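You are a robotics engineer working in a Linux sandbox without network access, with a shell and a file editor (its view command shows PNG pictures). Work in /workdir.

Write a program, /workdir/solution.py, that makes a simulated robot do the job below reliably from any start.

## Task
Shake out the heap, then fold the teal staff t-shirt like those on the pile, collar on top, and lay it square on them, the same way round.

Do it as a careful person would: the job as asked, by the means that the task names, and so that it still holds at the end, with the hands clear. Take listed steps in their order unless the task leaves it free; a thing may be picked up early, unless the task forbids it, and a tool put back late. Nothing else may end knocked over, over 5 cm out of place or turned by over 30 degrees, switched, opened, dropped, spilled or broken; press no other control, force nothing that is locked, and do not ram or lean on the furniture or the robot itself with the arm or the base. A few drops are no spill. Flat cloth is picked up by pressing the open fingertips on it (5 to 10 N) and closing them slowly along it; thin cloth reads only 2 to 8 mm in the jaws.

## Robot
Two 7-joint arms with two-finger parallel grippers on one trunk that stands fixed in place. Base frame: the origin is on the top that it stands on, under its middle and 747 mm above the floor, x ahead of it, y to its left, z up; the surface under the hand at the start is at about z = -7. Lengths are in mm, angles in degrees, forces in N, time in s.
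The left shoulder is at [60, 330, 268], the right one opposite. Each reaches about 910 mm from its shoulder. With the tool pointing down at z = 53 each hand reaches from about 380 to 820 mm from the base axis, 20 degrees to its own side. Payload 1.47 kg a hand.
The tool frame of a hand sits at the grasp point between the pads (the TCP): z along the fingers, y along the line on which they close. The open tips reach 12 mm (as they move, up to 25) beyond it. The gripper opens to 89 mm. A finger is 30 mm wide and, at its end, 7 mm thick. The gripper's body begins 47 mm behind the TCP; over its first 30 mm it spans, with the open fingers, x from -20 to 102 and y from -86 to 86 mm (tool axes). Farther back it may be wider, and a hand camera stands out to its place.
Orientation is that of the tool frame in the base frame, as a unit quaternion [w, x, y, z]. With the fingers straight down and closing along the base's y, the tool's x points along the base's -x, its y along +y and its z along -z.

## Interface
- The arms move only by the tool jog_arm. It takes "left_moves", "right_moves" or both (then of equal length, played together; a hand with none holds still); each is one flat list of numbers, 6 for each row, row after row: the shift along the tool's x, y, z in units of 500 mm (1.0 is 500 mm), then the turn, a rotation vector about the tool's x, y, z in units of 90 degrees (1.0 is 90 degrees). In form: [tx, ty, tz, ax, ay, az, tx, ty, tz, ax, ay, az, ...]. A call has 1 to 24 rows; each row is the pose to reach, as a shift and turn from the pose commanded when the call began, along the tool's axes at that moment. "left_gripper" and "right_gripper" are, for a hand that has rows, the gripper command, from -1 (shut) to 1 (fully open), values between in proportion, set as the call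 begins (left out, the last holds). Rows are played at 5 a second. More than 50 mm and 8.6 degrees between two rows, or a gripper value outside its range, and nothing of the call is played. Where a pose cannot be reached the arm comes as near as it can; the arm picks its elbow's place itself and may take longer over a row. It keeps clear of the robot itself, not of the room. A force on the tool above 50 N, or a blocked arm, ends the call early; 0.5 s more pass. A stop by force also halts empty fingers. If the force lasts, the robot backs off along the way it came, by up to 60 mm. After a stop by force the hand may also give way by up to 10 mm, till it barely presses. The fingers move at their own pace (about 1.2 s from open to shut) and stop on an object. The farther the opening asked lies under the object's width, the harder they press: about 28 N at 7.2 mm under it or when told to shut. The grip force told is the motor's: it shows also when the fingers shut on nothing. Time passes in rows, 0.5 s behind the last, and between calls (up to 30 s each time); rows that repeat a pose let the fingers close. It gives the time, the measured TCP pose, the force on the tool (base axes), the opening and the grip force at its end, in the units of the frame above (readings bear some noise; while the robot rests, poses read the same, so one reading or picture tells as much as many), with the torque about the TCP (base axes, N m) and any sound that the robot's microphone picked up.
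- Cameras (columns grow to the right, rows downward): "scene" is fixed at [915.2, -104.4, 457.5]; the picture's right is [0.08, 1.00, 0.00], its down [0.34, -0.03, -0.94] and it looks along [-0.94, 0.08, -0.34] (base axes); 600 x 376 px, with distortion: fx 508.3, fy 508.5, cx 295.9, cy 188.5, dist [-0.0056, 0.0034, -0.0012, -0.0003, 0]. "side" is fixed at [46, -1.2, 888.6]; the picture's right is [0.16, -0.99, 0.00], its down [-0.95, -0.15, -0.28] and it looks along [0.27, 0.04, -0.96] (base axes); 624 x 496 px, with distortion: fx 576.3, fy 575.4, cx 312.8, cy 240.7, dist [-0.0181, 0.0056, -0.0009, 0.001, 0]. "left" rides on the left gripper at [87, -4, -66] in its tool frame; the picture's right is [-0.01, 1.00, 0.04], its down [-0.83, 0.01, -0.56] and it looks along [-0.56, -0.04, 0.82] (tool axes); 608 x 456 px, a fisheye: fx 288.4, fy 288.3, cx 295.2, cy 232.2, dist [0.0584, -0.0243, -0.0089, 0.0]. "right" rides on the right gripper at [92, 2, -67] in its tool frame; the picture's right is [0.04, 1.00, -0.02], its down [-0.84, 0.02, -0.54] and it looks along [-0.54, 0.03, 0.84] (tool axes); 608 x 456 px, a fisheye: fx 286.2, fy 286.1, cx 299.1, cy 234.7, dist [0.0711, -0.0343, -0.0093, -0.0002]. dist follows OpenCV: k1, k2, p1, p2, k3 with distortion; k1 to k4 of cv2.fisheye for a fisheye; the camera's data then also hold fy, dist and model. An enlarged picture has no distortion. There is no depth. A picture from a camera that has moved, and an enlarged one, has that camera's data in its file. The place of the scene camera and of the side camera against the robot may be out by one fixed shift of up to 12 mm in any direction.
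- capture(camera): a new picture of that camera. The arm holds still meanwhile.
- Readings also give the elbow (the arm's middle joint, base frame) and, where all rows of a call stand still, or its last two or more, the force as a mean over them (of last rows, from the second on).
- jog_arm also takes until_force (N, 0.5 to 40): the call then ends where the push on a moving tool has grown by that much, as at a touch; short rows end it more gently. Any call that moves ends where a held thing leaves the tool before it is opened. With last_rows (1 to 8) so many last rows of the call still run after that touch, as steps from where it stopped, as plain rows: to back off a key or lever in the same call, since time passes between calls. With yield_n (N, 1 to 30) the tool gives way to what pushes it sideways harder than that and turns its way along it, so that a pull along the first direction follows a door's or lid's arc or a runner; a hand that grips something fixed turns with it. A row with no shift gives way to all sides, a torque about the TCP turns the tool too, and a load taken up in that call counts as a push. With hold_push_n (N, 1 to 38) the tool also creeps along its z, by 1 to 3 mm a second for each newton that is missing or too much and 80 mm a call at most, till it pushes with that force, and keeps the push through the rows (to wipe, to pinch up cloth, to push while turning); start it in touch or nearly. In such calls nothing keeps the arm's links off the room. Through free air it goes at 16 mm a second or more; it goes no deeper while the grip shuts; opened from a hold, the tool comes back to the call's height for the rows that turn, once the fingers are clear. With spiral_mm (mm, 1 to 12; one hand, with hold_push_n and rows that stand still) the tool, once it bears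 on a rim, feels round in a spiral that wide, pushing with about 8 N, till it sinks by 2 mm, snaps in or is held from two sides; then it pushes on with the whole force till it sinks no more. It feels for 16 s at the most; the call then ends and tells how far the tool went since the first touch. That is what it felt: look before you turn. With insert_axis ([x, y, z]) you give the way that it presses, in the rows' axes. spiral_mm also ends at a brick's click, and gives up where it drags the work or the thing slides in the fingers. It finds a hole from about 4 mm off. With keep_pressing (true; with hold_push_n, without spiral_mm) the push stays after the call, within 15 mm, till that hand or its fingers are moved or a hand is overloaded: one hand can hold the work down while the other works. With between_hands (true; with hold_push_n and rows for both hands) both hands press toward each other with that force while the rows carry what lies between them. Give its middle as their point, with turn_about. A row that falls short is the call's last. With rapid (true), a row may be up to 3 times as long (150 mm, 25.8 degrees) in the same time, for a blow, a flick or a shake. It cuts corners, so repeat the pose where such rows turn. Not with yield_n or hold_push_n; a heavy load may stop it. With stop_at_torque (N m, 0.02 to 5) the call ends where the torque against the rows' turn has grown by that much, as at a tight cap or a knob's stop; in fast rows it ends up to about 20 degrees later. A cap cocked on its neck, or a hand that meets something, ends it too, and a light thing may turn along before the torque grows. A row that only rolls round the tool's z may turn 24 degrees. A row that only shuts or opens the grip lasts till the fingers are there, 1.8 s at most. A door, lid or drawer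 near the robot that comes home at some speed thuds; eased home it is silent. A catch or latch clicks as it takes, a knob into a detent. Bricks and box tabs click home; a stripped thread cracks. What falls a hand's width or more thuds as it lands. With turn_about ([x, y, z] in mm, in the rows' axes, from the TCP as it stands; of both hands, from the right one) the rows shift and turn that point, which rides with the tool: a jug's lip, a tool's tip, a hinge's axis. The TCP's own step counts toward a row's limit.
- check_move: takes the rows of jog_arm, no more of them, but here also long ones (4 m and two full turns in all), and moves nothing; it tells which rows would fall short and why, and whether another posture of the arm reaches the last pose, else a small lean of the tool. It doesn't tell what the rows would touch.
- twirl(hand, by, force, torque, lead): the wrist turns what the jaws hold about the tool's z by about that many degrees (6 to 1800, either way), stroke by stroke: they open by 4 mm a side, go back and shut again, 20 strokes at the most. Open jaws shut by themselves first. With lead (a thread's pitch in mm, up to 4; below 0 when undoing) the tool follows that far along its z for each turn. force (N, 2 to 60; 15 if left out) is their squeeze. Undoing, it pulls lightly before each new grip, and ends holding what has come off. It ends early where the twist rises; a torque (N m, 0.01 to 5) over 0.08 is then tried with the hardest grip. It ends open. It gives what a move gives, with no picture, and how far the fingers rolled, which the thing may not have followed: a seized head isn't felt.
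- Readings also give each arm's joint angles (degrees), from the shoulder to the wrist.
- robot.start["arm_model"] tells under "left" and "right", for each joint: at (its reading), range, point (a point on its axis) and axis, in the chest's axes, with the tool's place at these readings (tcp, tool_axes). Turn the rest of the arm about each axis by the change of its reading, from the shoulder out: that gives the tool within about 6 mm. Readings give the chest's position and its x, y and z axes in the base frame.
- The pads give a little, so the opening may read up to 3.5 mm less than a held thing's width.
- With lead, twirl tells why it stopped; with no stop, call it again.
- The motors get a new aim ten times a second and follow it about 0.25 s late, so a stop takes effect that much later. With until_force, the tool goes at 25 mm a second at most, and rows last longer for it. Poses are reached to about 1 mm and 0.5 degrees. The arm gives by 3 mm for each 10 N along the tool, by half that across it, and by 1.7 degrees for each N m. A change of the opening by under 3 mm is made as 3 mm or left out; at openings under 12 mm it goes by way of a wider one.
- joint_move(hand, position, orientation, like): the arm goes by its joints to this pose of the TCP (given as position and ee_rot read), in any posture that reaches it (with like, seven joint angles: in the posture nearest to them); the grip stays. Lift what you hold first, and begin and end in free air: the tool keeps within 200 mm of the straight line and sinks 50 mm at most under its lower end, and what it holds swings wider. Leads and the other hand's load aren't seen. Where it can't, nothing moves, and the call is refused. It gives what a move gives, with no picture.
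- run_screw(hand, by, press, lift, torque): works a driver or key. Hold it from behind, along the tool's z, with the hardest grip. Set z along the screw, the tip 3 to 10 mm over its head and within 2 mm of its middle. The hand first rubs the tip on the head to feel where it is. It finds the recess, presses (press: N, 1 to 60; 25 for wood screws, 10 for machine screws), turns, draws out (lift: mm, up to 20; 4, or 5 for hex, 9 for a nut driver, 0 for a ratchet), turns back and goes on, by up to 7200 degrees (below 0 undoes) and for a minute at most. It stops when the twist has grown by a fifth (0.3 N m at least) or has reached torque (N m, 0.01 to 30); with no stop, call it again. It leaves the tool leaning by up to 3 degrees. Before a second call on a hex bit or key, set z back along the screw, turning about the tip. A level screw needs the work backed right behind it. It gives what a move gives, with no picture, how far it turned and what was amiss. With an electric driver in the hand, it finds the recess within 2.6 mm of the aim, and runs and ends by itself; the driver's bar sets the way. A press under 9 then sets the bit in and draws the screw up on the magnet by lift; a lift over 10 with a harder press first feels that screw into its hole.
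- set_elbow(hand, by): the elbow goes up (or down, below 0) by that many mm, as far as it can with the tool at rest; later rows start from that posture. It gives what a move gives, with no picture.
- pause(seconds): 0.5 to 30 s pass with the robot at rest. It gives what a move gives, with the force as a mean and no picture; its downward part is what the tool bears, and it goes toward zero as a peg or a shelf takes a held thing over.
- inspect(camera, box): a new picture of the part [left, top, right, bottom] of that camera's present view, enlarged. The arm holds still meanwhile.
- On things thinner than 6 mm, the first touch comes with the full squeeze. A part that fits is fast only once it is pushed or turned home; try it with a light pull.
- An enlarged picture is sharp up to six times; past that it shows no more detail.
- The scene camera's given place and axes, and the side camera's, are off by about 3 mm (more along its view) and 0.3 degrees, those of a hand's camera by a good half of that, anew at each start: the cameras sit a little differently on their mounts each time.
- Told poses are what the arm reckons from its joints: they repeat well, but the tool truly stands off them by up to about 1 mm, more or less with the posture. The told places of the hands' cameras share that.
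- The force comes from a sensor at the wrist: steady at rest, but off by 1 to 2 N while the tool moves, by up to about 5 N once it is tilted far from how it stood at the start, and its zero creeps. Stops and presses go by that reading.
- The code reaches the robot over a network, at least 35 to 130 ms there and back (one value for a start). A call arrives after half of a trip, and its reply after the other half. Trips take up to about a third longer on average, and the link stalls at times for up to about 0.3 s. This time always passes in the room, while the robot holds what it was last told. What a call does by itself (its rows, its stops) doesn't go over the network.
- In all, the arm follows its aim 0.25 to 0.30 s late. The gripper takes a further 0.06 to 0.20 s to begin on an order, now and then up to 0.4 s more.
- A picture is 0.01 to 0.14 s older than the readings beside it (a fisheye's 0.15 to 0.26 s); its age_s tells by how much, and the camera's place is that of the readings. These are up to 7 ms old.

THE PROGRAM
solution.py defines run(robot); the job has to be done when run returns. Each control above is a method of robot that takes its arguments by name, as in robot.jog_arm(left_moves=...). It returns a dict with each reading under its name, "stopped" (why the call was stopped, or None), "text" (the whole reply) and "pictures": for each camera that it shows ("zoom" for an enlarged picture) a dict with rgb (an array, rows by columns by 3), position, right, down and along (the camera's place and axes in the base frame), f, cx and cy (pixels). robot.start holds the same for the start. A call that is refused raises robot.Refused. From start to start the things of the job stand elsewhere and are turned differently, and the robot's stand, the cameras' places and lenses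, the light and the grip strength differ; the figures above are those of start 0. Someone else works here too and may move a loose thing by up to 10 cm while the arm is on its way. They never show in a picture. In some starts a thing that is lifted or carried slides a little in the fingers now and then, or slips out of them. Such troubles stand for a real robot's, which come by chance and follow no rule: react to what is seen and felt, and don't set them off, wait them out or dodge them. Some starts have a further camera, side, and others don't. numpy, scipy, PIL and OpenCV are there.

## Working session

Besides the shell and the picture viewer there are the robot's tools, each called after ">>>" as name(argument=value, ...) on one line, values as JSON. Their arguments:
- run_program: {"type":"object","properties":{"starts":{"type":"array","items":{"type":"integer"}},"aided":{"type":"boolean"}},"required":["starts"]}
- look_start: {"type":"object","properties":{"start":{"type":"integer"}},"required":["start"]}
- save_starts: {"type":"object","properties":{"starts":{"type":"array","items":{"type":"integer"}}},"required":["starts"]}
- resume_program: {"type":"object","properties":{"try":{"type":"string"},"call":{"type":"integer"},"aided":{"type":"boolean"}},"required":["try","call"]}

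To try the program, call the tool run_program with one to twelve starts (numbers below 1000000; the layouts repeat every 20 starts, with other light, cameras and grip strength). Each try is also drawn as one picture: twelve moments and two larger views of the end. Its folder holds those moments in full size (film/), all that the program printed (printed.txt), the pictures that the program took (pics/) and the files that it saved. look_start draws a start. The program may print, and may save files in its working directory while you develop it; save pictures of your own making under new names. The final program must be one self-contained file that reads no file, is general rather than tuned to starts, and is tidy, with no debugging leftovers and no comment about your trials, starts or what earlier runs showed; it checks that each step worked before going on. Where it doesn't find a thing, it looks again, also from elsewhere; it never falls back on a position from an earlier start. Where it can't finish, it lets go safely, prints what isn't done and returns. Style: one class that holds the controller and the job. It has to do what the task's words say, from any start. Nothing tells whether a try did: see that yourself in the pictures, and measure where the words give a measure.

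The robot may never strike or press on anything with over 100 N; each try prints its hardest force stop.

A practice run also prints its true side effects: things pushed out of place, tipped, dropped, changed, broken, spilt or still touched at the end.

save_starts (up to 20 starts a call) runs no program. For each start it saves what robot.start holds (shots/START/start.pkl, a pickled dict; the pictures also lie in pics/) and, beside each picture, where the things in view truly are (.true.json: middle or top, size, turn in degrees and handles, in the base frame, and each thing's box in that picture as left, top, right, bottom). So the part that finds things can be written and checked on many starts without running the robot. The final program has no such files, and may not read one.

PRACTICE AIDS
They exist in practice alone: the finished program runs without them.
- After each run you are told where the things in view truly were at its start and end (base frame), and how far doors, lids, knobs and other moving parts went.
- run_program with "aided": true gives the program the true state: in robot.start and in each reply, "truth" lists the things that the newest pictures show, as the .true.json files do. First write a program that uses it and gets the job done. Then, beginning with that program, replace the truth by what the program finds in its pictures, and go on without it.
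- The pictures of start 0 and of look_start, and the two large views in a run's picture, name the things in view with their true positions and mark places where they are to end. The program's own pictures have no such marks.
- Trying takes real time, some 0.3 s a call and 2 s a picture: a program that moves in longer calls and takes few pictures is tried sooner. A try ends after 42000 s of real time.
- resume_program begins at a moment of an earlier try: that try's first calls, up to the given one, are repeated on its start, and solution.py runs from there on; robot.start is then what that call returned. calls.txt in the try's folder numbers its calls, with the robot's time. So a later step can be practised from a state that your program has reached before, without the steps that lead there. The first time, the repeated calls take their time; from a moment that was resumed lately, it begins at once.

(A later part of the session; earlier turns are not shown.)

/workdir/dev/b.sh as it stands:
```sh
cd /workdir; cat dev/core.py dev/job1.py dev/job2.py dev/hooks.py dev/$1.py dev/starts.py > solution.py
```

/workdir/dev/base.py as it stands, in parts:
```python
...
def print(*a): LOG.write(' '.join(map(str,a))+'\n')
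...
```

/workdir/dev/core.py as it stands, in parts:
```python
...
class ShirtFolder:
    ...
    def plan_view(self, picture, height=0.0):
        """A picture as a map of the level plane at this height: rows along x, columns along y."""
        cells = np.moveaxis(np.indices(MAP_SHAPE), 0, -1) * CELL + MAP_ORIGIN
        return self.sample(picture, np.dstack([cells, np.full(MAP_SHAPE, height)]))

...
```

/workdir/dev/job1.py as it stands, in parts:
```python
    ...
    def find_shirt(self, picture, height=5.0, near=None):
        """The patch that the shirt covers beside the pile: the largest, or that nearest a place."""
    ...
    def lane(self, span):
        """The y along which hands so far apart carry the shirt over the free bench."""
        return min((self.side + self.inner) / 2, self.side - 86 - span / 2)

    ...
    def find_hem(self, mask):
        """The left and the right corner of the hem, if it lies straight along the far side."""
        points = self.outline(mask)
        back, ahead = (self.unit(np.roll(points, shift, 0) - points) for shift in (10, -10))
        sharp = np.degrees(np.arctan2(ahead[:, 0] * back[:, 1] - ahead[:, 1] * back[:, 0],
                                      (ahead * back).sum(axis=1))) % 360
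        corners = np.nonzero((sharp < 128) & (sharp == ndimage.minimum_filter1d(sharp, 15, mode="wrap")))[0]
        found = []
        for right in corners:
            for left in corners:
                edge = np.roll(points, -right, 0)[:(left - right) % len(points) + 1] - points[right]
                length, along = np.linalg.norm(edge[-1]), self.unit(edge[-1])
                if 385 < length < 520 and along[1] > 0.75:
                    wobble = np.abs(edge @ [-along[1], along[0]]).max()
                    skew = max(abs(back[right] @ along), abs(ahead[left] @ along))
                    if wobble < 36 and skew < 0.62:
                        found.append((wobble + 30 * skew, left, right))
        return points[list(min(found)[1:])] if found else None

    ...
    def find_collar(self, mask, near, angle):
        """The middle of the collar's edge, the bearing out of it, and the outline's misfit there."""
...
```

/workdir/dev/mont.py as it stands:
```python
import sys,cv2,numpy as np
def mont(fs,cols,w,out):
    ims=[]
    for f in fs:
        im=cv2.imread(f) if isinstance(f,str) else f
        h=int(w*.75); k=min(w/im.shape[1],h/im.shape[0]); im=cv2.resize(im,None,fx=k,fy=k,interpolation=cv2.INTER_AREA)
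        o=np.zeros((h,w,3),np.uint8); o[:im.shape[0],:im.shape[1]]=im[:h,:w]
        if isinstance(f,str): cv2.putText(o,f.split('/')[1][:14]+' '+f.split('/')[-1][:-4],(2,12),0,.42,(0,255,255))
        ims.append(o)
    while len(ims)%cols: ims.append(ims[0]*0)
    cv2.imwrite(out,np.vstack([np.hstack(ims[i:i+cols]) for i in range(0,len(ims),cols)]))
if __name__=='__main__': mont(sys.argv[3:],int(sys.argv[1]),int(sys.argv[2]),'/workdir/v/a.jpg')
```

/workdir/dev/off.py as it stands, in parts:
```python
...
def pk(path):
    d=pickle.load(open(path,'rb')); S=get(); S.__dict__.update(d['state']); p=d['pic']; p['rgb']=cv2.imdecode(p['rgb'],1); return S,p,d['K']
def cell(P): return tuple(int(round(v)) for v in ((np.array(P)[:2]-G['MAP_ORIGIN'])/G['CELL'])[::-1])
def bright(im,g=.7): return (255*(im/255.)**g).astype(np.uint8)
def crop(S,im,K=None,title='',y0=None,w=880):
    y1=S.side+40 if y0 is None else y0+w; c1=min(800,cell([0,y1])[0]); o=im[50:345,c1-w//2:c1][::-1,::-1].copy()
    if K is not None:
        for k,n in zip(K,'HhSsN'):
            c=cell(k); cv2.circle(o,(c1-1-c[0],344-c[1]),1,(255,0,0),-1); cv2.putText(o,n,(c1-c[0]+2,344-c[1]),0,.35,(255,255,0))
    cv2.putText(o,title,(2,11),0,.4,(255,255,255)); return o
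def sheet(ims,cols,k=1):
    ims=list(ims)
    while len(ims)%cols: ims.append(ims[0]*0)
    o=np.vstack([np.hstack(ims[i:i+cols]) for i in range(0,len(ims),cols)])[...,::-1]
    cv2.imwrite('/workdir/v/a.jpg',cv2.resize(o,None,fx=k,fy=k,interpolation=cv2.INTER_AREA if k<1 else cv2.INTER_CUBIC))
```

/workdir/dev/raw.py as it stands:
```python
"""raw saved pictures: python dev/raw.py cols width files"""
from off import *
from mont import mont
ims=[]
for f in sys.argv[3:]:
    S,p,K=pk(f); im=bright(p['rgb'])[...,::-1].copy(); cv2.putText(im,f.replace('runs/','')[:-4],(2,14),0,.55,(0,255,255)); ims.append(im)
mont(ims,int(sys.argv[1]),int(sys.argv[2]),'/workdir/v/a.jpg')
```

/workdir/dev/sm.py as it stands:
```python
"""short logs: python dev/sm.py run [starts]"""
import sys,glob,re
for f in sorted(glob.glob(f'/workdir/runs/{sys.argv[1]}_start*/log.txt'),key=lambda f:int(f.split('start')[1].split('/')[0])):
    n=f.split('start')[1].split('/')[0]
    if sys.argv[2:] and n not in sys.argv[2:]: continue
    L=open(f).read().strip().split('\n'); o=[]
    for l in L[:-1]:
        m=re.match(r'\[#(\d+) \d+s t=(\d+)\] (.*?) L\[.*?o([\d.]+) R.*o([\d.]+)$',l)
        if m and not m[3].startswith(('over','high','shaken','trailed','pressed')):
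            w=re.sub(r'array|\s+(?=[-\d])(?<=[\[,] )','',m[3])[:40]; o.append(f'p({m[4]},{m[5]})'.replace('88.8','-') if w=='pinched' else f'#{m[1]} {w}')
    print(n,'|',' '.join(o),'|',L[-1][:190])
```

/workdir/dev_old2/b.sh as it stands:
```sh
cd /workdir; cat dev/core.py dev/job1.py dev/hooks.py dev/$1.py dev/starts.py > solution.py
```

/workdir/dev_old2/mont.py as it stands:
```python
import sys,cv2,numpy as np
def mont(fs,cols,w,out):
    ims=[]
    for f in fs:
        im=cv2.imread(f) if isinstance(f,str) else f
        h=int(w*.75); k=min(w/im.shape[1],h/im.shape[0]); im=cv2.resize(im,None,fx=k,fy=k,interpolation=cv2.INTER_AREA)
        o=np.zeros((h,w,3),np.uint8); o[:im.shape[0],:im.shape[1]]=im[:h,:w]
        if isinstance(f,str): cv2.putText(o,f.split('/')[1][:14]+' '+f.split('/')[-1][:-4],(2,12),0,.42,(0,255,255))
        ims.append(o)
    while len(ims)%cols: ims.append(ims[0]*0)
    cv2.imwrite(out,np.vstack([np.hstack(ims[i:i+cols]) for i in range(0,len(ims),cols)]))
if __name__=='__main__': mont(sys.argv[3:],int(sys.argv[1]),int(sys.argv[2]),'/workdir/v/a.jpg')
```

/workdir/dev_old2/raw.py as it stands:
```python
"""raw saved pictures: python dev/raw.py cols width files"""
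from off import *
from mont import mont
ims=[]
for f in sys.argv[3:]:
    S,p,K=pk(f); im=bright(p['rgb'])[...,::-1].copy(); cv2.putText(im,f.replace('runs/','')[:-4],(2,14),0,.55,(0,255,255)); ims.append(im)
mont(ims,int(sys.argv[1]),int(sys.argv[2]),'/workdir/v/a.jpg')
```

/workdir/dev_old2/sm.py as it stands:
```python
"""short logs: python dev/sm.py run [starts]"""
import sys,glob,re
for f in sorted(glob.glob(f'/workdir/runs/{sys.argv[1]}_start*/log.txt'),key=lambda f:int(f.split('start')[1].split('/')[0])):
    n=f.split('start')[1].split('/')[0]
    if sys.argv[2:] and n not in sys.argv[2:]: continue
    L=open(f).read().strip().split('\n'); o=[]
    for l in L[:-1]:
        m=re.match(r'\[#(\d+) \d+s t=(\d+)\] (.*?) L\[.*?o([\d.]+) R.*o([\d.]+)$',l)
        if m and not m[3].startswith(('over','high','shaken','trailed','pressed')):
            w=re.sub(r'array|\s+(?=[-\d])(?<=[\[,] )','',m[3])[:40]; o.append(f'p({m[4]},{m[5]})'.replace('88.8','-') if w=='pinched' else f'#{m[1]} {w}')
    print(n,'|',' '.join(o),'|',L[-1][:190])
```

```bash
cd /workdir/dev && cat > /tmp/t1.py <<'E'
import sys; sys.path.insert(0,'/workdir/dev')
from off import *
ims=[]
for r,ns in {'011_start3':[34,44,54,68],'011_start19':[34,44,58],'011_start12':[34,45,60],'011_start4':[37,46],'011_start5':[35,44,54,65],'011_start8':[34,45,57,67]}.items():
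    for n in ns:
        f=glob.glob(f'/workdir/runs/{r}/p{n:03d}*.pkl')[0]; S,p,K=pk(f)
        m=S.find_shirt(p,near=[400,S.lane(600)]); h=S.find_hem(m); im=bright(S.plan_view(p,5))
        if h is not None:
            for c in h: cv2.circle(im,cell(c),6,(255,0,255),1)
        if n==68:
            near=np.array([S.front-30,S.lane(445)]); ne,a,fit=S.find_collar(m,near,0); print(ne,a,fit,K[4]); cv2.circle(im,cell(ne),6,(255,0,255),1)
        ims.append(crop(S,im,K,f'{r} {n}'))
sheet(ims,5,.8)
E
python /tmp/t1.py
```

```text
[568.  171.5] 0.0 2.0483449 [568.3 168.3  -0.2]
```

View /workdir/v/a.jpg

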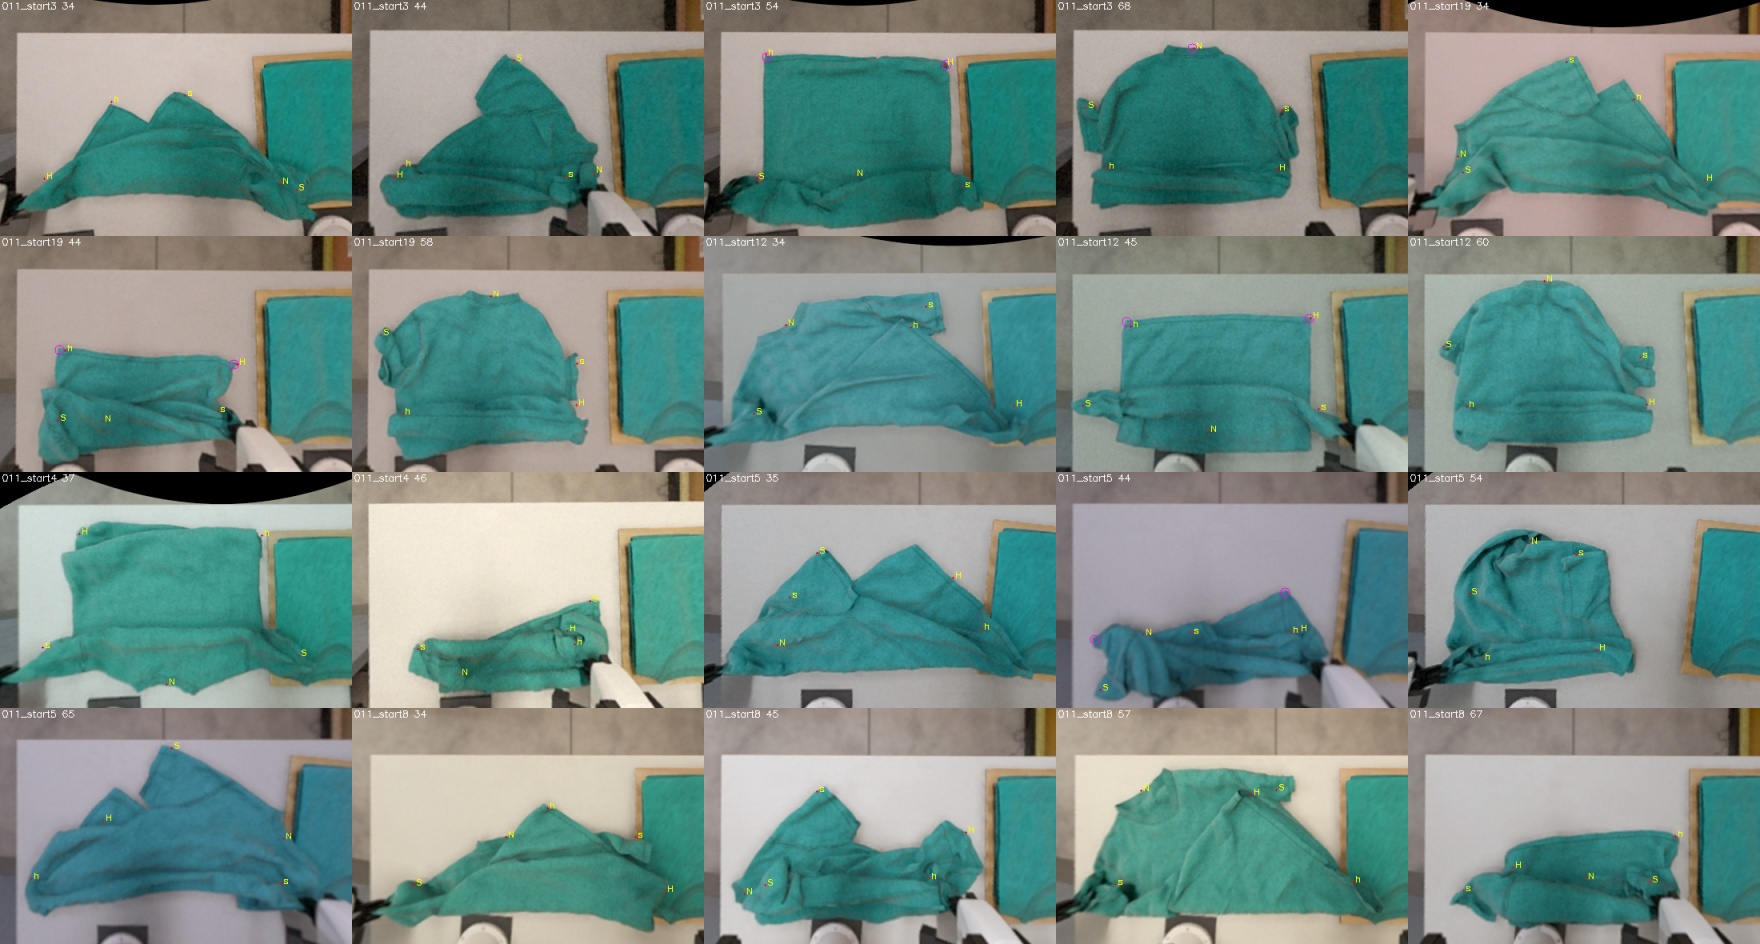

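```bash
cd /workdir && python - <<'E'
s=open('/workdir/dev/job1.py').read()
s=s.replace('''        corners = np.nonzero((sharp < 128) & (sharp == ndimage.minimum_filter1d(sharp, 15, mode="wrap")))[0]''','''        sharpest = ndimage.minimum_filter1d(sharp, 15, mode="wrap")
        corners = np.nonzero((sharp < 128) & (sharp == sharpest) & (points[:, 0] > 300))[0]''')
open('/workdir/dev/job1.py','w').write(s)
E
sh dev/b.sh e7; python dev/mock.py 3
```

```text
3 t 221 gap (10, 92, (12, 4)) j3 73 |    q [26. -4. -0. 81. -2. 98. 21.] [-13. -20.  10.  96.   3.  98.   2.]
```

>>> run_program(starts=[20,21,22,23,24,25,27,28,32,35,36,39], aided=true)

```text
start 20: the program ran to its end; ended at 257 s after 99 calls; force stops 0; side effects: staff tee is still touched; picture: runs/012_start20/film.png
truly, at the start (base frame, mm): teal staff t-shirt middle [278.0, -43.0, 32.0], its own corners (two of the hem, then the upper outer ends) [[282.0, 49.0, -5.0], [319.0, -49.0, -5.0], [163.0, 23.0, 7.0], [355.0, 30.0, -6.0]], the middle of its top edge [271.0, -162.0, -2.0], 13% lying open; folded teal t-shirt middle [374.0, -372.0, 29.0]; folded teal t-shirt middle [379.0, -379.0, 11.0]; shirt board middle [378.0, -377.0, -3.0], turned 76.0 degrees
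truly, at the end (base frame, mm): teal staff t-shirt middle [341.0, 119.0, 6.0], its own corners (two of the hem, then the upper outer ends) [[623.0, 231.0, -124.0], [568.0, -107.0, 9.0], [256.0, -128.0, 89.0], [199.0, 241.0, -6.0]], the middle of its top edge [270.0, 234.0, 22.0], 54% lying open; folded teal t-shirt middle [374.0, -372.0, 29.0]; folded teal t-shirt middle [379.0, -379.0, 10.0]; shirt board middle [378.0, -377.0, -3.0], turned 76.0 degrees

start 21: the program ran to its end; ended at 236 s after 113 calls; force stops 0; side effects: none; picture: runs/012_start21/film.png
truly, at the start (base frame, mm): teal staff t-shirt middle [302.0, 123.0, 33.0], its own corners (two of the hem, then the upper outer ends) [[229.0, 224.0, -2.0], [227.0, 165.0, 18.0], [182.0, 204.0, 6.0], [370.0, 174.0, -6.0]], the middle of its top edge [260.0, 6.0, -2.0], 14% lying open; folded teal t-shirt middle [345.0, -284.0, 29.0]; folded teal t-shirt middle [352.0, -290.0, 10.0]; shirt board middle [350.0, -288.0, -3.0], turned 89.0 degrees
truly, at the end (base frame, mm): teal staff t-shirt middle [359.0, -280.0, 51.0], its own corners (two of the hem, then the upper outer ends) [[236.0, -285.0, 41.0], [301.0, -199.0, 59.0], [278.0, -316.0, 48.0], [320.0, -210.0, 38.0]], the middle of its top edge [165.0, -303.0, 36.0], 29% lying open

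start 22: the program ran to its end; ended at 250 s after 127 calls; force stops 0; side effects: none; picture: runs/012_start22/film.png
truly, at the start (base frame, mm): teal staff t-shirt middle [282.0, 173.0, 43.0], its own corners (two of the hem, then the upper outer ends) [[268.0, 266.0, 3.0], [301.0, 164.0, 1.0], [152.0, 246.0, 11.0], [337.0, 246.0, 1.0]], the middle of its top edge [257.0, 62.0, 4.0], 12% lying open; folded teal t-shirt middle [368.0, -188.0, 36.0]; folded teal t-shirt middle [375.0, -193.0, 17.0]; shirt board middle [373.0, -191.0, 4.0], turned 99.0 degrees
truly, at the end (base frame, mm): teal staff t-shirt middle [405.0, -182.0, 57.0], its own corners (two of the hem, then the upper outer ends) [[280.0, -184.0, 47.0], [284.0, -138.0, 52.0], [362.0, -221.0, 55.0], [335.0, -144.0, 46.0]], the middle of its top edge [227.0, -222.0, 47.0], 26% lying open

start 23: the program ran to its end; ended at 240 s after 89 calls; force stops 0; side effects: staff tee is still touched; picture: runs/012_start23/film.png
truly, at the start (base frame, mm): teal staff t-shirt middle [299.0, 49.0, 32.0], its own corners (two of the hem, then the upper outer ends) [[298.0, 99.0, -6.0], [312.0, -7.0, -6.0], [167.0, 128.0, -6.0], [362.0, 66.0, -6.0]], the middle of its top edge [191.0, 17.0, -6.0], 14% lying open; folded teal t-shirt middle [333.0, -317.0, 29.0]; folded teal t-shirt middle [339.0, -323.0, 10.0]; shirt board middle [337.0, -321.0, -3.0], turned 88.0 degrees; orange plug middle [191.0, -591.0, 4.0], turned 84.0 degrees
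truly, at the end (base frame, mm): teal staff t-shirt middle [331.0, 26.0, 13.0], its own corners (two of the hem, then the upper outer ends) [[582.0, 253.0, -6.0], [493.0, -170.0, 3.0], [217.0, -307.0, 99.0], [302.0, 351.0, -6.0]], the middle of its top edge [284.0, 18.0, 1.0], 49% lying open; folded teal t-shirt middle [333.0, -317.0, 28.0]; folded teal t-shirt middle [339.0, -323.0, 10.0]; shirt board middle [337.0, -321.0, -3.0], turned 88.0 degrees; orange plug middle [191.0, -591.0, 4.0], turned 84.0 degrees; blue plug middle [163.0, -606.0, 4.0], turned 84.0 degrees; green plug middle [174.0, -625.0, 4.0], turned 84.0 degrees; yellow plug middle [136.0, -640.0, 4.0], turned 84.0 degrees; red plug middle [157.0, -660.0, 4.0], turned 84.0 degrees; green lead middle [40.0, -661.0, -1.0]; red lead middle [58.0, -671.0, 0.0]; lead tray middle [60.0, -671.0, 0.0], turned 84.0 degrees; red plug middle [153.0, -702.0, 4.0], turned 84.0 degrees; small gear tray middle [270.0, -429.0, -294.0], turned 84.0 degrees; yellow lead middle [34.0, -669.0, -1.0]; orange lead middle [21.0, -667.0, -1.0]

start 24: the program ran to its end; ended at 245 s after 90 calls; force stops 0; side effects: staff tee is still touched; picture: runs/012_start24/film.png
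truly, at the start (base frame, mm): teal staff t-shirt middle [300.0, 123.0, 35.0], its own corners (two of the hem, then the upper outer ends) [[297.0, 217.0, -5.0], [318.0, 111.0, -7.0], [179.0, 209.0, 3.0], [363.0, 189.0, -8.0]], the middle of its top edge [263.0, 15.0, -4.0], 12% lying open; folded teal t-shirt middle [337.0, -216.0, 27.0]; folded teal t-shirt middle [343.0, -222.0, 8.0]; shirt board middle [341.0, -220.0, -5.0], turned 88.0 degrees
truly, at the end (base frame, mm): teal staff t-shirt middle [321.0, 164.0, 11.0], its own corners (two of the hem, then the upper outer ends) [[193.0, 458.0, 4.0], [345.0, 324.0, 22.0], [234.0, -116.0, 69.0], [551.0, 211.0, -6.0]], the middle of its top edge [411.0, -55.0, -2.0], 46% lying open; folded teal t-shirt middle [337.0, -216.0, 27.0]; folded teal t-shirt middle [343.0, -222.0, 8.0]; shirt board middle [341.0, -220.0, -5.0], turned 88.0 degrees; orange plug middle [226.0, -477.0, 2.0], turned 87.0 degrees; blue plug middle [199.0, -493.0, 2.0], turned 87.0 degrees; green plug middle [211.0, -512.0, 2.0], turned 87.0 degrees; yellow plug middle [174.0, -528.0, 2.0], turned 87.0 degrees; red plug middle [196.0, -547.0, 2.0], turned 87.0 degrees

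start 25: the program ran to its end; ended at 243 s after 95 calls; force stops 0; side effects: staff tee is still touched; picture: runs/012_start25/film.png
truly, at the start (base frame, mm): teal staff t-shirt middle [263.0, 171.0, 36.0], its own corners (two of the hem, then the upper outer ends) [[272.0, 268.0, 0.0], [310.0, 161.0, 0.0], [159.0, 235.0, 12.0], [352.0, 233.0, -1.0]], the middle of its top edge [261.0, 44.0, 3.0], 14% lying open; folded teal t-shirt middle [356.0, -216.0, 35.0]; folded teal t-shirt middle [362.0, -222.0, 16.0]; shirt board middle [361.0, -220.0, 2.0], turned 84.0 degrees
truly, at the end (base frame, mm): teal staff t-shirt middle [303.0, 209.0, 15.0], its own corners (two of the hem, then the upper outer ends) [[228.0, -94.0, 48.0], [363.0, 101.0, 16.0], [266.0, 427.0, 16.0], [590.0, 117.0, 12.0]], the middle of its top edge [389.0, 416.0, 1.0], 43% lying open; folded teal t-shirt middle [356.0, -216.0, 34.0]; folded teal t-shirt middle [362.0, -222.0, 16.0]; shirt board middle [361.0, -220.0, 2.0], turned 84.0 degrees; orange plug middle [245.0, -448.0, 9.0], turned 91.0 degrees; blue plug middle [218.0, -465.0, 9.0], turned 90.0 degrees; green plug middle [231.0, -483.0, 9.0], turned 90.0 degrees

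start 27: the program ran to its end; ended at 246 s after 95 calls; force stops 0; side effects: staff tee is still touched; picture: runs/012_start27/film.png
truly, at the start (base frame, mm): teal staff t-shirt middle [248.0, 117.0, 42.0], its own corners (two of the hem, then the upper outer ends) [[252.0, 23.0, 2.0], [230.0, 128.0, 0.0], [369.0, 31.0, 10.0], [186.0, 51.0, -1.0]], the middle of its top edge [285.0, 224.0, 3.0], 12% lying open; folded teal t-shirt middle [362.0, -194.0, 34.0]; folded teal t-shirt middle [368.0, -200.0, 15.0]; shirt board middle [366.0, -198.0, 2.0], turned 87.0 degrees
truly, at the end (base frame, mm): teal staff t-shirt middle [317.0, 231.0, 16.0], its own corners (two of the hem, then the upper outer ends) [[600.0, 42.0, 10.0], [501.0, 486.0, 12.0], [293.0, 420.0, 17.0], [245.0, -100.0, 89.0]], the middle of its top edge [238.0, 227.0, 4.0], 51% lying open; folded teal t-shirt middle [362.0, -194.0, 34.0]; folded teal t-shirt middle [368.0, -200.0, 15.0]; shirt board middle [366.0, -198.0, 2.0], turned 87.0 degrees; orange plug middle [221.0, -469.0, 9.0], turned 87.0 degrees; blue plug middle [193.0, -485.0, 9.0], turned 87.0 degrees; green plug middle [206.0, -504.0, 9.0], turned 87.0 degrees

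start 28: the program ran to its end; ended at 245 s after 93 calls; force stops 0; side effects: staff tee is still touched; picture: runs/012_start28/film.png
truly, at the start (base frame, mm): teal staff t-shirt middle [195.0, 172.0, 42.0], its own corners (two of the hem, then the upper outer ends) [[209.0, 79.0, 1.0], [176.0, 181.0, -1.0], [325.0, 101.0, 10.0], [140.0, 100.0, -1.0]], the middle of its top edge [219.0, 283.0, 2.0], 12% lying open; folded teal t-shirt middle [351.0, -177.0, 34.0]; folded teal t-shirt middle [358.0, -182.0, 15.0]; shirt board middle [356.0, -180.0, 2.0], turned 94.0 degrees
truly, at the end (base frame, mm): teal staff t-shirt middle [302.0, 310.0, 10.0], its own corners (two of the hem, then the upper outer ends) [[496.0, 93.0, -1.0], [459.0, 520.0, -2.0], [212.0, 548.0, 12.0], [272.0, -26.0, 1.0]], the middle of its top edge [229.0, 315.0, 4.0], 49% lying open; folded teal t-shirt middle [351.0, -177.0, 34.0]; folded teal t-shirt middle [358.0, -182.0, 15.0]; shirt board middle [356.0, -180.0, 2.0], turned 94.0 degrees

start 32: the program ran to its end; ended at 224 s after 115 calls; force stops 0; side effects: none; picture: runs/012_start32/film.png
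truly, at the start (base frame, mm): teal staff t-shirt middle [224.0, 148.0, 42.0], its own corners (two of the hem, then the upper outer ends) [[238.0, 56.0, 2.0], [205.0, 158.0, 0.0], [354.0, 76.0, 10.0], [169.0, 76.0, -1.0]], the middle of its top edge [249.0, 259.0, 3.0], 12% lying open; folded teal t-shirt middle [372.0, -193.0, 34.0]; folded teal t-shirt middle [379.0, -198.0, 15.0]; shirt board middle [377.0, -197.0, 2.0], turned 97.0 degrees
truly, at the end (base frame, mm): teal staff t-shirt middle [391.0, -191.0, 55.0], its own corners (two of the hem, then the upper outer ends) [[247.0, -238.0, 46.0], [250.0, -159.0, 46.0], [323.0, -225.0, 53.0], [352.0, -143.0, 45.0]], the middle of its top edge [226.0, -235.0, 48.0], 27% lying open

start 35: the program ran to its end; ended at 248 s after 94 calls; force stops 0; side effects: staff tee is still touched; picture: runs/012_start35/film.png
truly, at the start (base frame, mm): teal staff t-shirt middle [236.0, 154.0, 43.0], its own corners (two of the hem, then the upper outer ends) [[249.0, 61.0, 2.0], [217.0, 163.0, 0.0], [366.0, 81.0, 10.0], [181.0, 82.0, 0.0]], the middle of its top edge [261.0, 265.0, 3.0], 12% lying open; folded teal t-shirt middle [382.0, -198.0, 35.0]; folded teal t-shirt middle [388.0, -203.0, 16.0]; shirt board middle [387.0, -201.0, 3.0], turned 89.0 degrees
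truly, at the end (base frame, mm): teal staff t-shirt middle [360.0, 294.0, 12.0], its own corners (two of the hem, then the upper outer ends) [[249.0, 79.0, 91.0], [217.0, 510.0, 34.0], [447.0, 501.0, 0.0], [476.0, 76.0, 0.0]], the middle of its top edge [610.0, 286.0, -17.0], 55% lying open; folded teal t-shirt middle [382.0, -197.0, 35.0]; folded teal t-shirt middle [388.0, -203.0, 16.0]; shirt board middle [387.0, -201.0, 3.0], turned 89.0 degrees

start 36: the program ran to its end; ended at 236 s after 88 calls; force stops 0; side effects: staff tee is still touched; picture: runs/012_start36/film.png
truly, at the start (base frame, mm): teal staff t-shirt middle [283.0, 141.0, 32.0], its own corners (two of the hem, then the upper outer ends) [[266.0, 267.0, -4.0], [192.0, 215.0, -4.0], [154.0, 217.0, 3.0], [341.0, 210.0, -7.0]], the middle of its top edge [251.0, 27.0, -4.0], 13% lying open; folded teal t-shirt middle [350.0, -220.0, 28.0]; folded teal t-shirt middle [358.0, -223.0, 9.0]; shirt board middle [356.0, -222.0, -4.0], turned 110.0 degrees
truly, at the end (base frame, mm): teal staff t-shirt middle [300.0, 150.0, 8.0], its own corners (two of the hem, then the upper outer ends) [[346.0, 28.0, -2.0], [229.0, -189.0, 54.0], [551.0, 79.0, -8.0], [279.0, 433.0, -2.0]], the middle of its top edge [389.0, 383.0, -6.0], 45% lying open; folded teal t-shirt middle [350.0, -220.0, 28.0]; folded teal t-shirt middle [358.0, -223.0, 9.0]; shirt board middle [356.0, -222.0, -4.0], turned 110.0 degrees; orange plug middle [241.0, -464.0, 3.0], turned 90.0 degrees; blue plug middle [215.0, -482.0, 3.0], turned 90.0 degrees; green plug middle [228.0, -500.0, 3.0], turned 90.0 degrees; yellow plug middle [191.0, -518.0, 3.0], turned 90.0 degrees

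start 39: the program ran to its end; ended at 228 s after 114 calls; force stops 0; side effects: none; picture: runs/012_start39/film.png
truly, at the start (base frame, mm): teal staff t-shirt middle [241.0, 3.0, 38.0], its own corners (two of the hem, then the upper outer ends) [[246.0, -90.0, -2.0], [223.0, 14.0, -4.0], [364.0, -80.0, 6.0], [180.0, -64.0, -5.0]], the middle of its top edge [275.0, 112.0, -1.0], 12% lying open; folded teal t-shirt middle [351.0, -296.0, 30.0]; folded teal t-shirt middle [357.0, -302.0, 11.0]; shirt board middle [355.0, -300.0, -2.0], turned 90.0 degrees
truly, at the end (base frame, mm): teal staff t-shirt middle [379.0, -297.0, 52.0], its own corners (two of the hem, then the upper outer ends) [[252.0, -296.0, 42.0], [252.0, -261.0, 47.0], [315.0, -325.0, 49.0], [330.0, -242.0, 40.0]], the middle of its top edge [194.0, -318.0, 41.0], 29% lying open
```

```bash
cd /workdir; python dev/sm.py 012 | cut -c1-1100; ls runs/012_start39 | tr '\n' ' '
```

```text
20 | p(6.7,-) #13 length 554 p(4.0,8.8) #22 length 691 p(4.4,6.7) #28 stretched 682 #36 LAID 0 None p(4.4,6.1) #40 stretched 585 #46 LAID 1 [[552.0,172.0], [561.0,-266.0]] p(4.8,7.1) #52 stretched 440 #57 COLLAR err [-52. -61.] a 6 fit 6.9 held  #57 SWAP p(7.1,6.7) #66 stretched 344 #72 LAID 3 None p(3.6,6.1) #77 stretched 610 #84 LAID 4 None p(2.1,4.4) #88 stretched 443 #93 COLLAR err [307. -258.] a 6 fit 6.5 held #97 LAID 5 None p(4.4,4.4) | [#99 6364s t=257] TimeoutError() L[585,-65,26] F[-0.1,-0.3,5.8] o4.4 R[249,-128,112] F[0.4,0.5,-0.7] o4.4
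21 | p(6.4,88.9) #13 length 708 p(3.5,4.4) #21 length 750 p(7.3,4.0) #27 stretched 682 #35 LAID 0 None p(5.9,4.0) #39 stretched 575 #45 LAID 1 [[554.0,441.0], [572.0,4.0]] p(4.4,5.3) #51 stretched 417 #56 COLLAR err [-27. -106.] a -4 fit 5.1 hel #60 HALVED len 301 angle -0.2 width 487 off  p(4.8,5.9) #64 UP #68 COLLAR err [7. 98.] a 158 fit 4.6 held F #69 TURNED len 325 angle -17.9 side 231 off  p(7.7,7.7) #75 HANGS #79 BENT 5 #83 DOWN #89 END #95 pat #97 pat #99 pat #101 pat #103 pat #108 PATTED |    q [12. -7.  5. 83. -0. 98. 10.] [ 24. -21. -11.  96.  -6.  98.  19.]
22 | p(13.3,88.9) #13 length 517 p(9.9,11.7) #22 length 696 p(3.6,9.9) #28 stretched 682 #36 LAID 0 None p(3.1,3.9) #40 stretched 540 #46 LAID 1 None p(7.5,3.9) #51 stretched 631 #57 LAID 2 [[588.0,453.0], [564.0,-15.0]] p(3.9,6.5) #63 stretched 450 #68 COLLAR err [-20. -66.] a -6 fit 5.9 held #72 HALVED len 281 angle -3.3 width 451 off  p(7.3,5.7) #77 UP #81 COLLAR err [-31. -98.] a 174 fit 6.0 hel #82 TURNED len 327 angle -18.1 side 228 off  p(6.8,5.2) #89 HANGS #93 BENT 5 #97 DOWN #103 END #109 pat #111 pat #113 pat #115 pat #117 pat #122 PATTED |    q [  4. -18.   0.  92.  -1.  99.   7.] [ 26.  -6.  -4.  81.  -3. 100.  19.]
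23 | p(13.3,88.7) #13 length 446 p(10.9,7.7) #22 length 637 p(5.3,6.8) #28 stretched 670 #35 LAID 0 None p(5.3,3.6) #39 stretched 554 #45 LAID 1 None p(6.8,3.6) #50 stretched 623 #56 LAID 2 None p(6.0,6.0) #60 stretched 539 #66 LAID 3 None p(4.4,4.8) #71 stretched 602 #77 LAID 4 None p(4.1,4.1) #81 stretched 682 #87 LAID 5 None p(6.0,4.1) | [#89 6760s t=240] TimeoutError() L[539,-88,29] F[-0.5,-0.4,6.2] o6.0 R[250,-266,110] F[-0.3,-0.2,0.1] o4.1
24 | p(10.0,-) #13 length 498 p(8.1,7.3) #22 length 700 p(4.9,6.5) #28 stretched 682 #36 LAID 0 None p(4.3,4.9) #40 stretched 532 #46 LAID 1 None p(6.8,4.3) #51 stretched 682 #57 LAID 2 None p(5.9,3.5) #61 stretched 610 #67 LAID 3 None p(4.3,3.5) #71 stretched 572 #77 LAID 4 None p(4.1,5.7) #81 stretched 616 #88 LAID 5 None p(4.9,4.9) | [#90 7250s t=244] TimeoutError() L[550,160,26] F[0.6,-0.3,5.6] o4.9 R[250,-104,110] F[-0.1,-0.0,0.4] o4.9
25 | p(5.2,-) #11 TROUBLE stopped in row 4 (left hand): th p(8.8,88.4) #19 length 520 p(7.6,4.0) #28 length 728 p(4.4,3.6) #34 stretched 682 #41 LAID 0 None p(4.4,4.8) #45 stretched 589 #51 LAID 1 None p(6.8,4.8) #55 stretched 626 #61 LAID 2 None p(6.0,4.0) #65 stretched 524 #71 LAID 3 None p(6.8,3.2) #76 stretched 576 #82 LAID 4 None p(5.2,6.0) #86 stretched 588 #93 LAID 5 None p(4.4,5.2) | [#95 6282s t=243] TimeoutError() L[573,119,26] F[-1.6,-1.2,5.9] o4.4 R[249,-56,111] F[0.2,-0.2,0.0] o5.2
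27 | p(7.8,-) #13 length 729 p(7.0,8.9) #21 length 676 p(4.4,7.0) #27 stretched 667 #35 LAID 0 None p(4.1,3.3) #39 stretched 397 #44 COLLAR err [220. -40.] a 0 fit inf held  #48 LAID 1 None p(7.8,2.2) #52 stretched 471 #57 COLLAR err [274. -114.] a -4 fit 12.9 he #61 LAID 2 None p(6.7,4.4) #66 stretched 576 #72 LAID 3 None p(6.7,4.1) #76 stretched 618 #82 LAID 4 None p(5.9,4.1) #86 stretched 588 #93 LAID 5 None p(4.1,3.7) | [#95 6731s t=246] TimeoutError() L[579,83,26] F[1.1,0.1,5.7] o4.1 R[250,-67,110] F[-0.0,0.1,-0.1] o3.7
28 | p(7.5,88.7) #13 length 742 p(6.8,6.1) #21 length 782 p(8.2,5.1) #27 stretched 682 #34 LAID 0 None p(7.5,2.7) #38 stretched 543 #44 LAID 1 None p(4.1,2.4) #48 stretched 427 #53 COLLAR err [-9. 72.] a 6 fit 6.5 held Tr #53 SWAP p(4.4,6.8) #62 stretched 331 #68 LAID 3 None p(4.1,4.1) #73 stretched 682 #79 LAID 4 None p(7.1,4.1) #83 stretched 571 #89 LAID 5 [[508.0,527.0], [519.0,69.0]] p(6.8,7.1) | [#93 6038s t=245] TimeoutError() L[490,507,28] F[-0.7,-0.5,6.7] o6.8 R[502,91,26] F[-0.2,0.3,5.4] o7.1
32 | p(7.6,88.7) #13 length 753 p(7.2,8.4) #21 length 700 p(6.1,7.2) #27 stretched 682 #35 LAID 0 None p(6.1,4.0) #39 stretched 670 #45 LAID 1 [[566.0,389.0], [574.0,-72.0]] p(5.1,4.4) #51 stretched 442 #56 COLLAR err [-19.  77.] a 18 fit 4.6 held #60 HALVED len 299 angle 0.0 width 485 off - p(4.8,6.5) #65 UP #70 COLLAR err [5. 4.] a 162 fit 6.7 held Fa #71 TURNED len 323 angle -19.0 side 239 off  p(7.2,6.8) #77 HANGS #81 BENT 5 #85 DOWN #91 END #97 pat #99 pat #101 pat #103 pat #105 pat #110 PATTED |    q [  6. -17.  -0.  92.  -1.  99.   9.] [17. -8.  3. 83. -1. 99. 17.]
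35 | p(8.1,-) #13 length 727 p(7.6,5.9) #21 length 700 p(4.3,4.3) #27 stretched 682 #35 LAID 0 None p(4.1,3.2) #39 stretched 545 #45 LAID 1 None p(4.3,2.7) #50 stretched 682 #56 LAID 2 None p(4.1,6.5) #60 stretched 604 #66 LAID 3 [[459.0,533.0], [558.0,70.0]] p(4.3,4.3) #72 stretched 454 #77 COLLAR err [-1. 61.] a 12 fit 5.5 held T #77 SWAP p(3.5,5.7) #86 stretched 377 #92 LAID 5 None p(3.5,4.9) | [#94 6093s t=248] TimeoutError() L[577,453,26] F[0.2,0.6,6.4] o3.5 R[249,108,109] F[0.0,0.1,0.1] o4.9
36 | p(5.9,-) #13 length 727 p(4.1,5.2) #21 length 777 p(7.8,4.8) #27 stretched 682 #34 LAID 0 None p(7.0,3.7) #38 stretched 517 #44 LAID 1 None p(4.1,3.7) #49 stretched 617 #55 LAID 2 None p(3.7,7.8) #59 stretched 614 #65 LAID 3 None p(3.7,6.7) #70 stretched 682 #76 LAID 4 None p(3.7,6.3) #80 stretched 603 #86 LAID 5 None p(6.7,4.8) | [#88 6272s t=236] TimeoutError() L[543,81,28] F[-0.8,-0.1,6.1] o6.7 R[251,-89,111] F[0.0,0.4,-0.4] o4.8
39 | p(7.6,88.7) #13 length 738 p(7.6,7.9) #21 length 725 p(7.2,6.5) #27 stretched 682 #34 LAID 0 None p(6.5,4.3) #38 stretched 591 #44 LAID 1 [[557.0,340.0], [570.0,-115.0]] p(5.9,6.5) #50 stretched 458 #55 COLLAR err [-19.  42.] a 16 fit 5.1 held #59 HALVED len 307 angle 0.0 width 489 off - p(4.0,4.9) #64 UP #69 COLLAR err [30. 93.] a 152 fit 5.1 held  #70 TURNED len 350 angle -17.8 side 237 off  p(6.8,7.9) #76 HANGS #80 BENT 5 #84 DOWN #90 END #96 pat #98 pat #100 pat #102 pat #104 pat #109 PATTED |    q [23. -7.  1. 83. -2. 98. 22.] [  2. -16.   2.  92.   0.  98.   6.]
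calls.txt film film.png log.txt p003_left.pkl p006_right.pkl p008_left.pkl p013_right.pkl p015_right.pkl p021_left.pkl p023_left.pkl p034_right.pkl p044_left.pkl p053_right.pkl p054_left.pkl p055_zoom.pkl p059_left.pkl p064_scene.pkl p069_left.pkl p070_scene.pkl p074_scene.pkl p075_right.pkl p076_left.pkl p078_scene.pkl p079_right.pkl p080_left.pkl p082_scene.pkl p083_right.pkl p084_left.pkl p088_scene.pkl p089_right.pkl p090_left.pkl p091_right.pkl p092_zoom.pkl p094_right.pkl p107_scene.pkl p108_right.pkl p109_left.pkl p110_right.pkl p111_zoom.pkl p113_right.pkl pics printed.txt solution.py 
```

View /workdir/runs/012_start39/film.png

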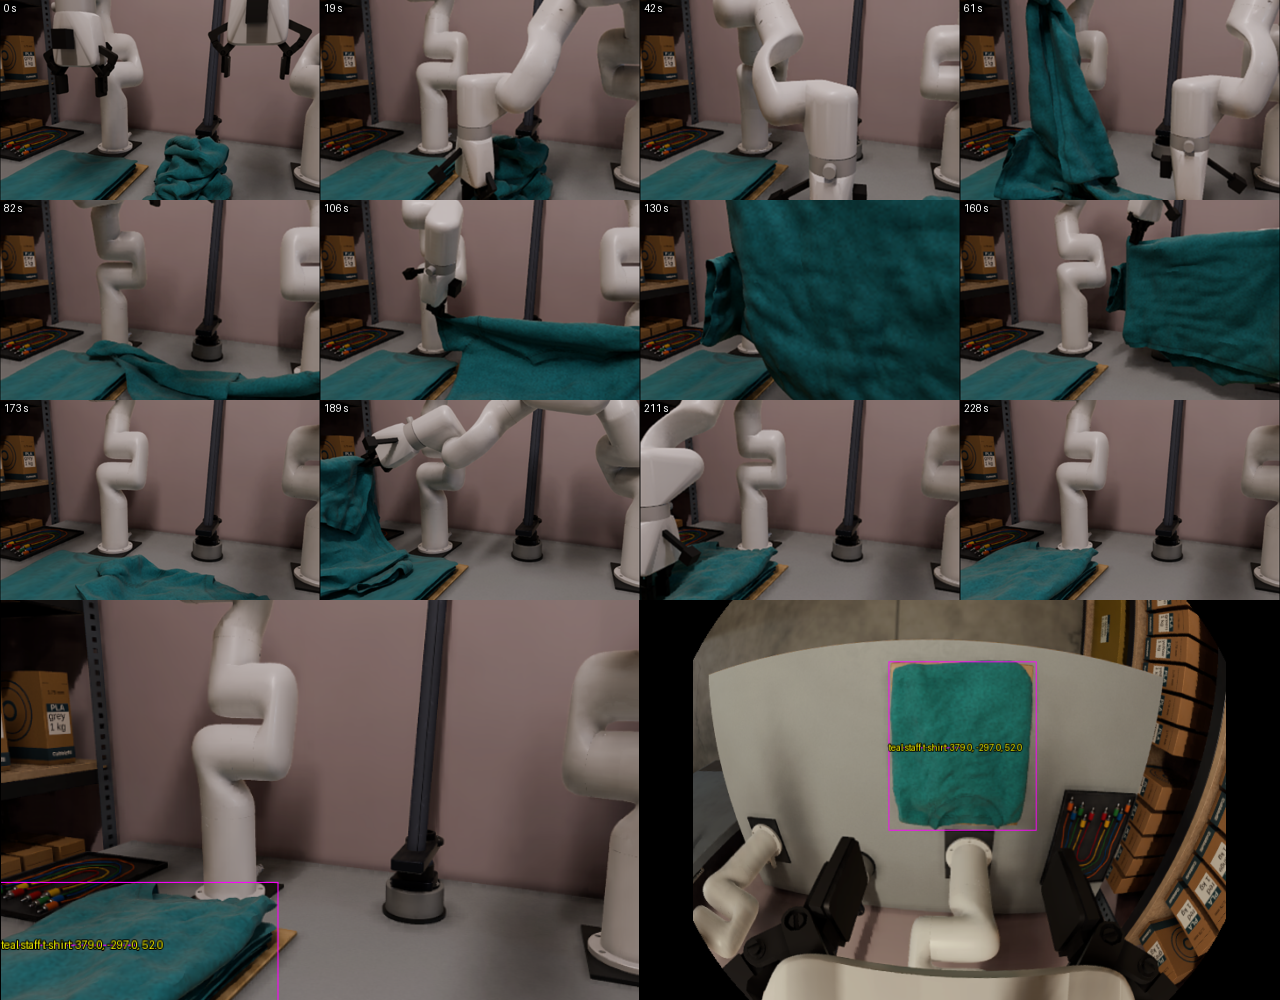

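```bash
cd /workdir; F=""; for n in 21 22 32 39; do F="$F $(ls runs/012_start$n/p*_zoom.pkl | sed -n 2p) $(ls runs/012_start$n/p*_right.pkl | tail -4 | head -1) $(ls runs/012_start$n/p*_zoom.pkl | sed -n 3p)"; done; python dev/raw.py 3 560 $F
```

```text
(no output)
```

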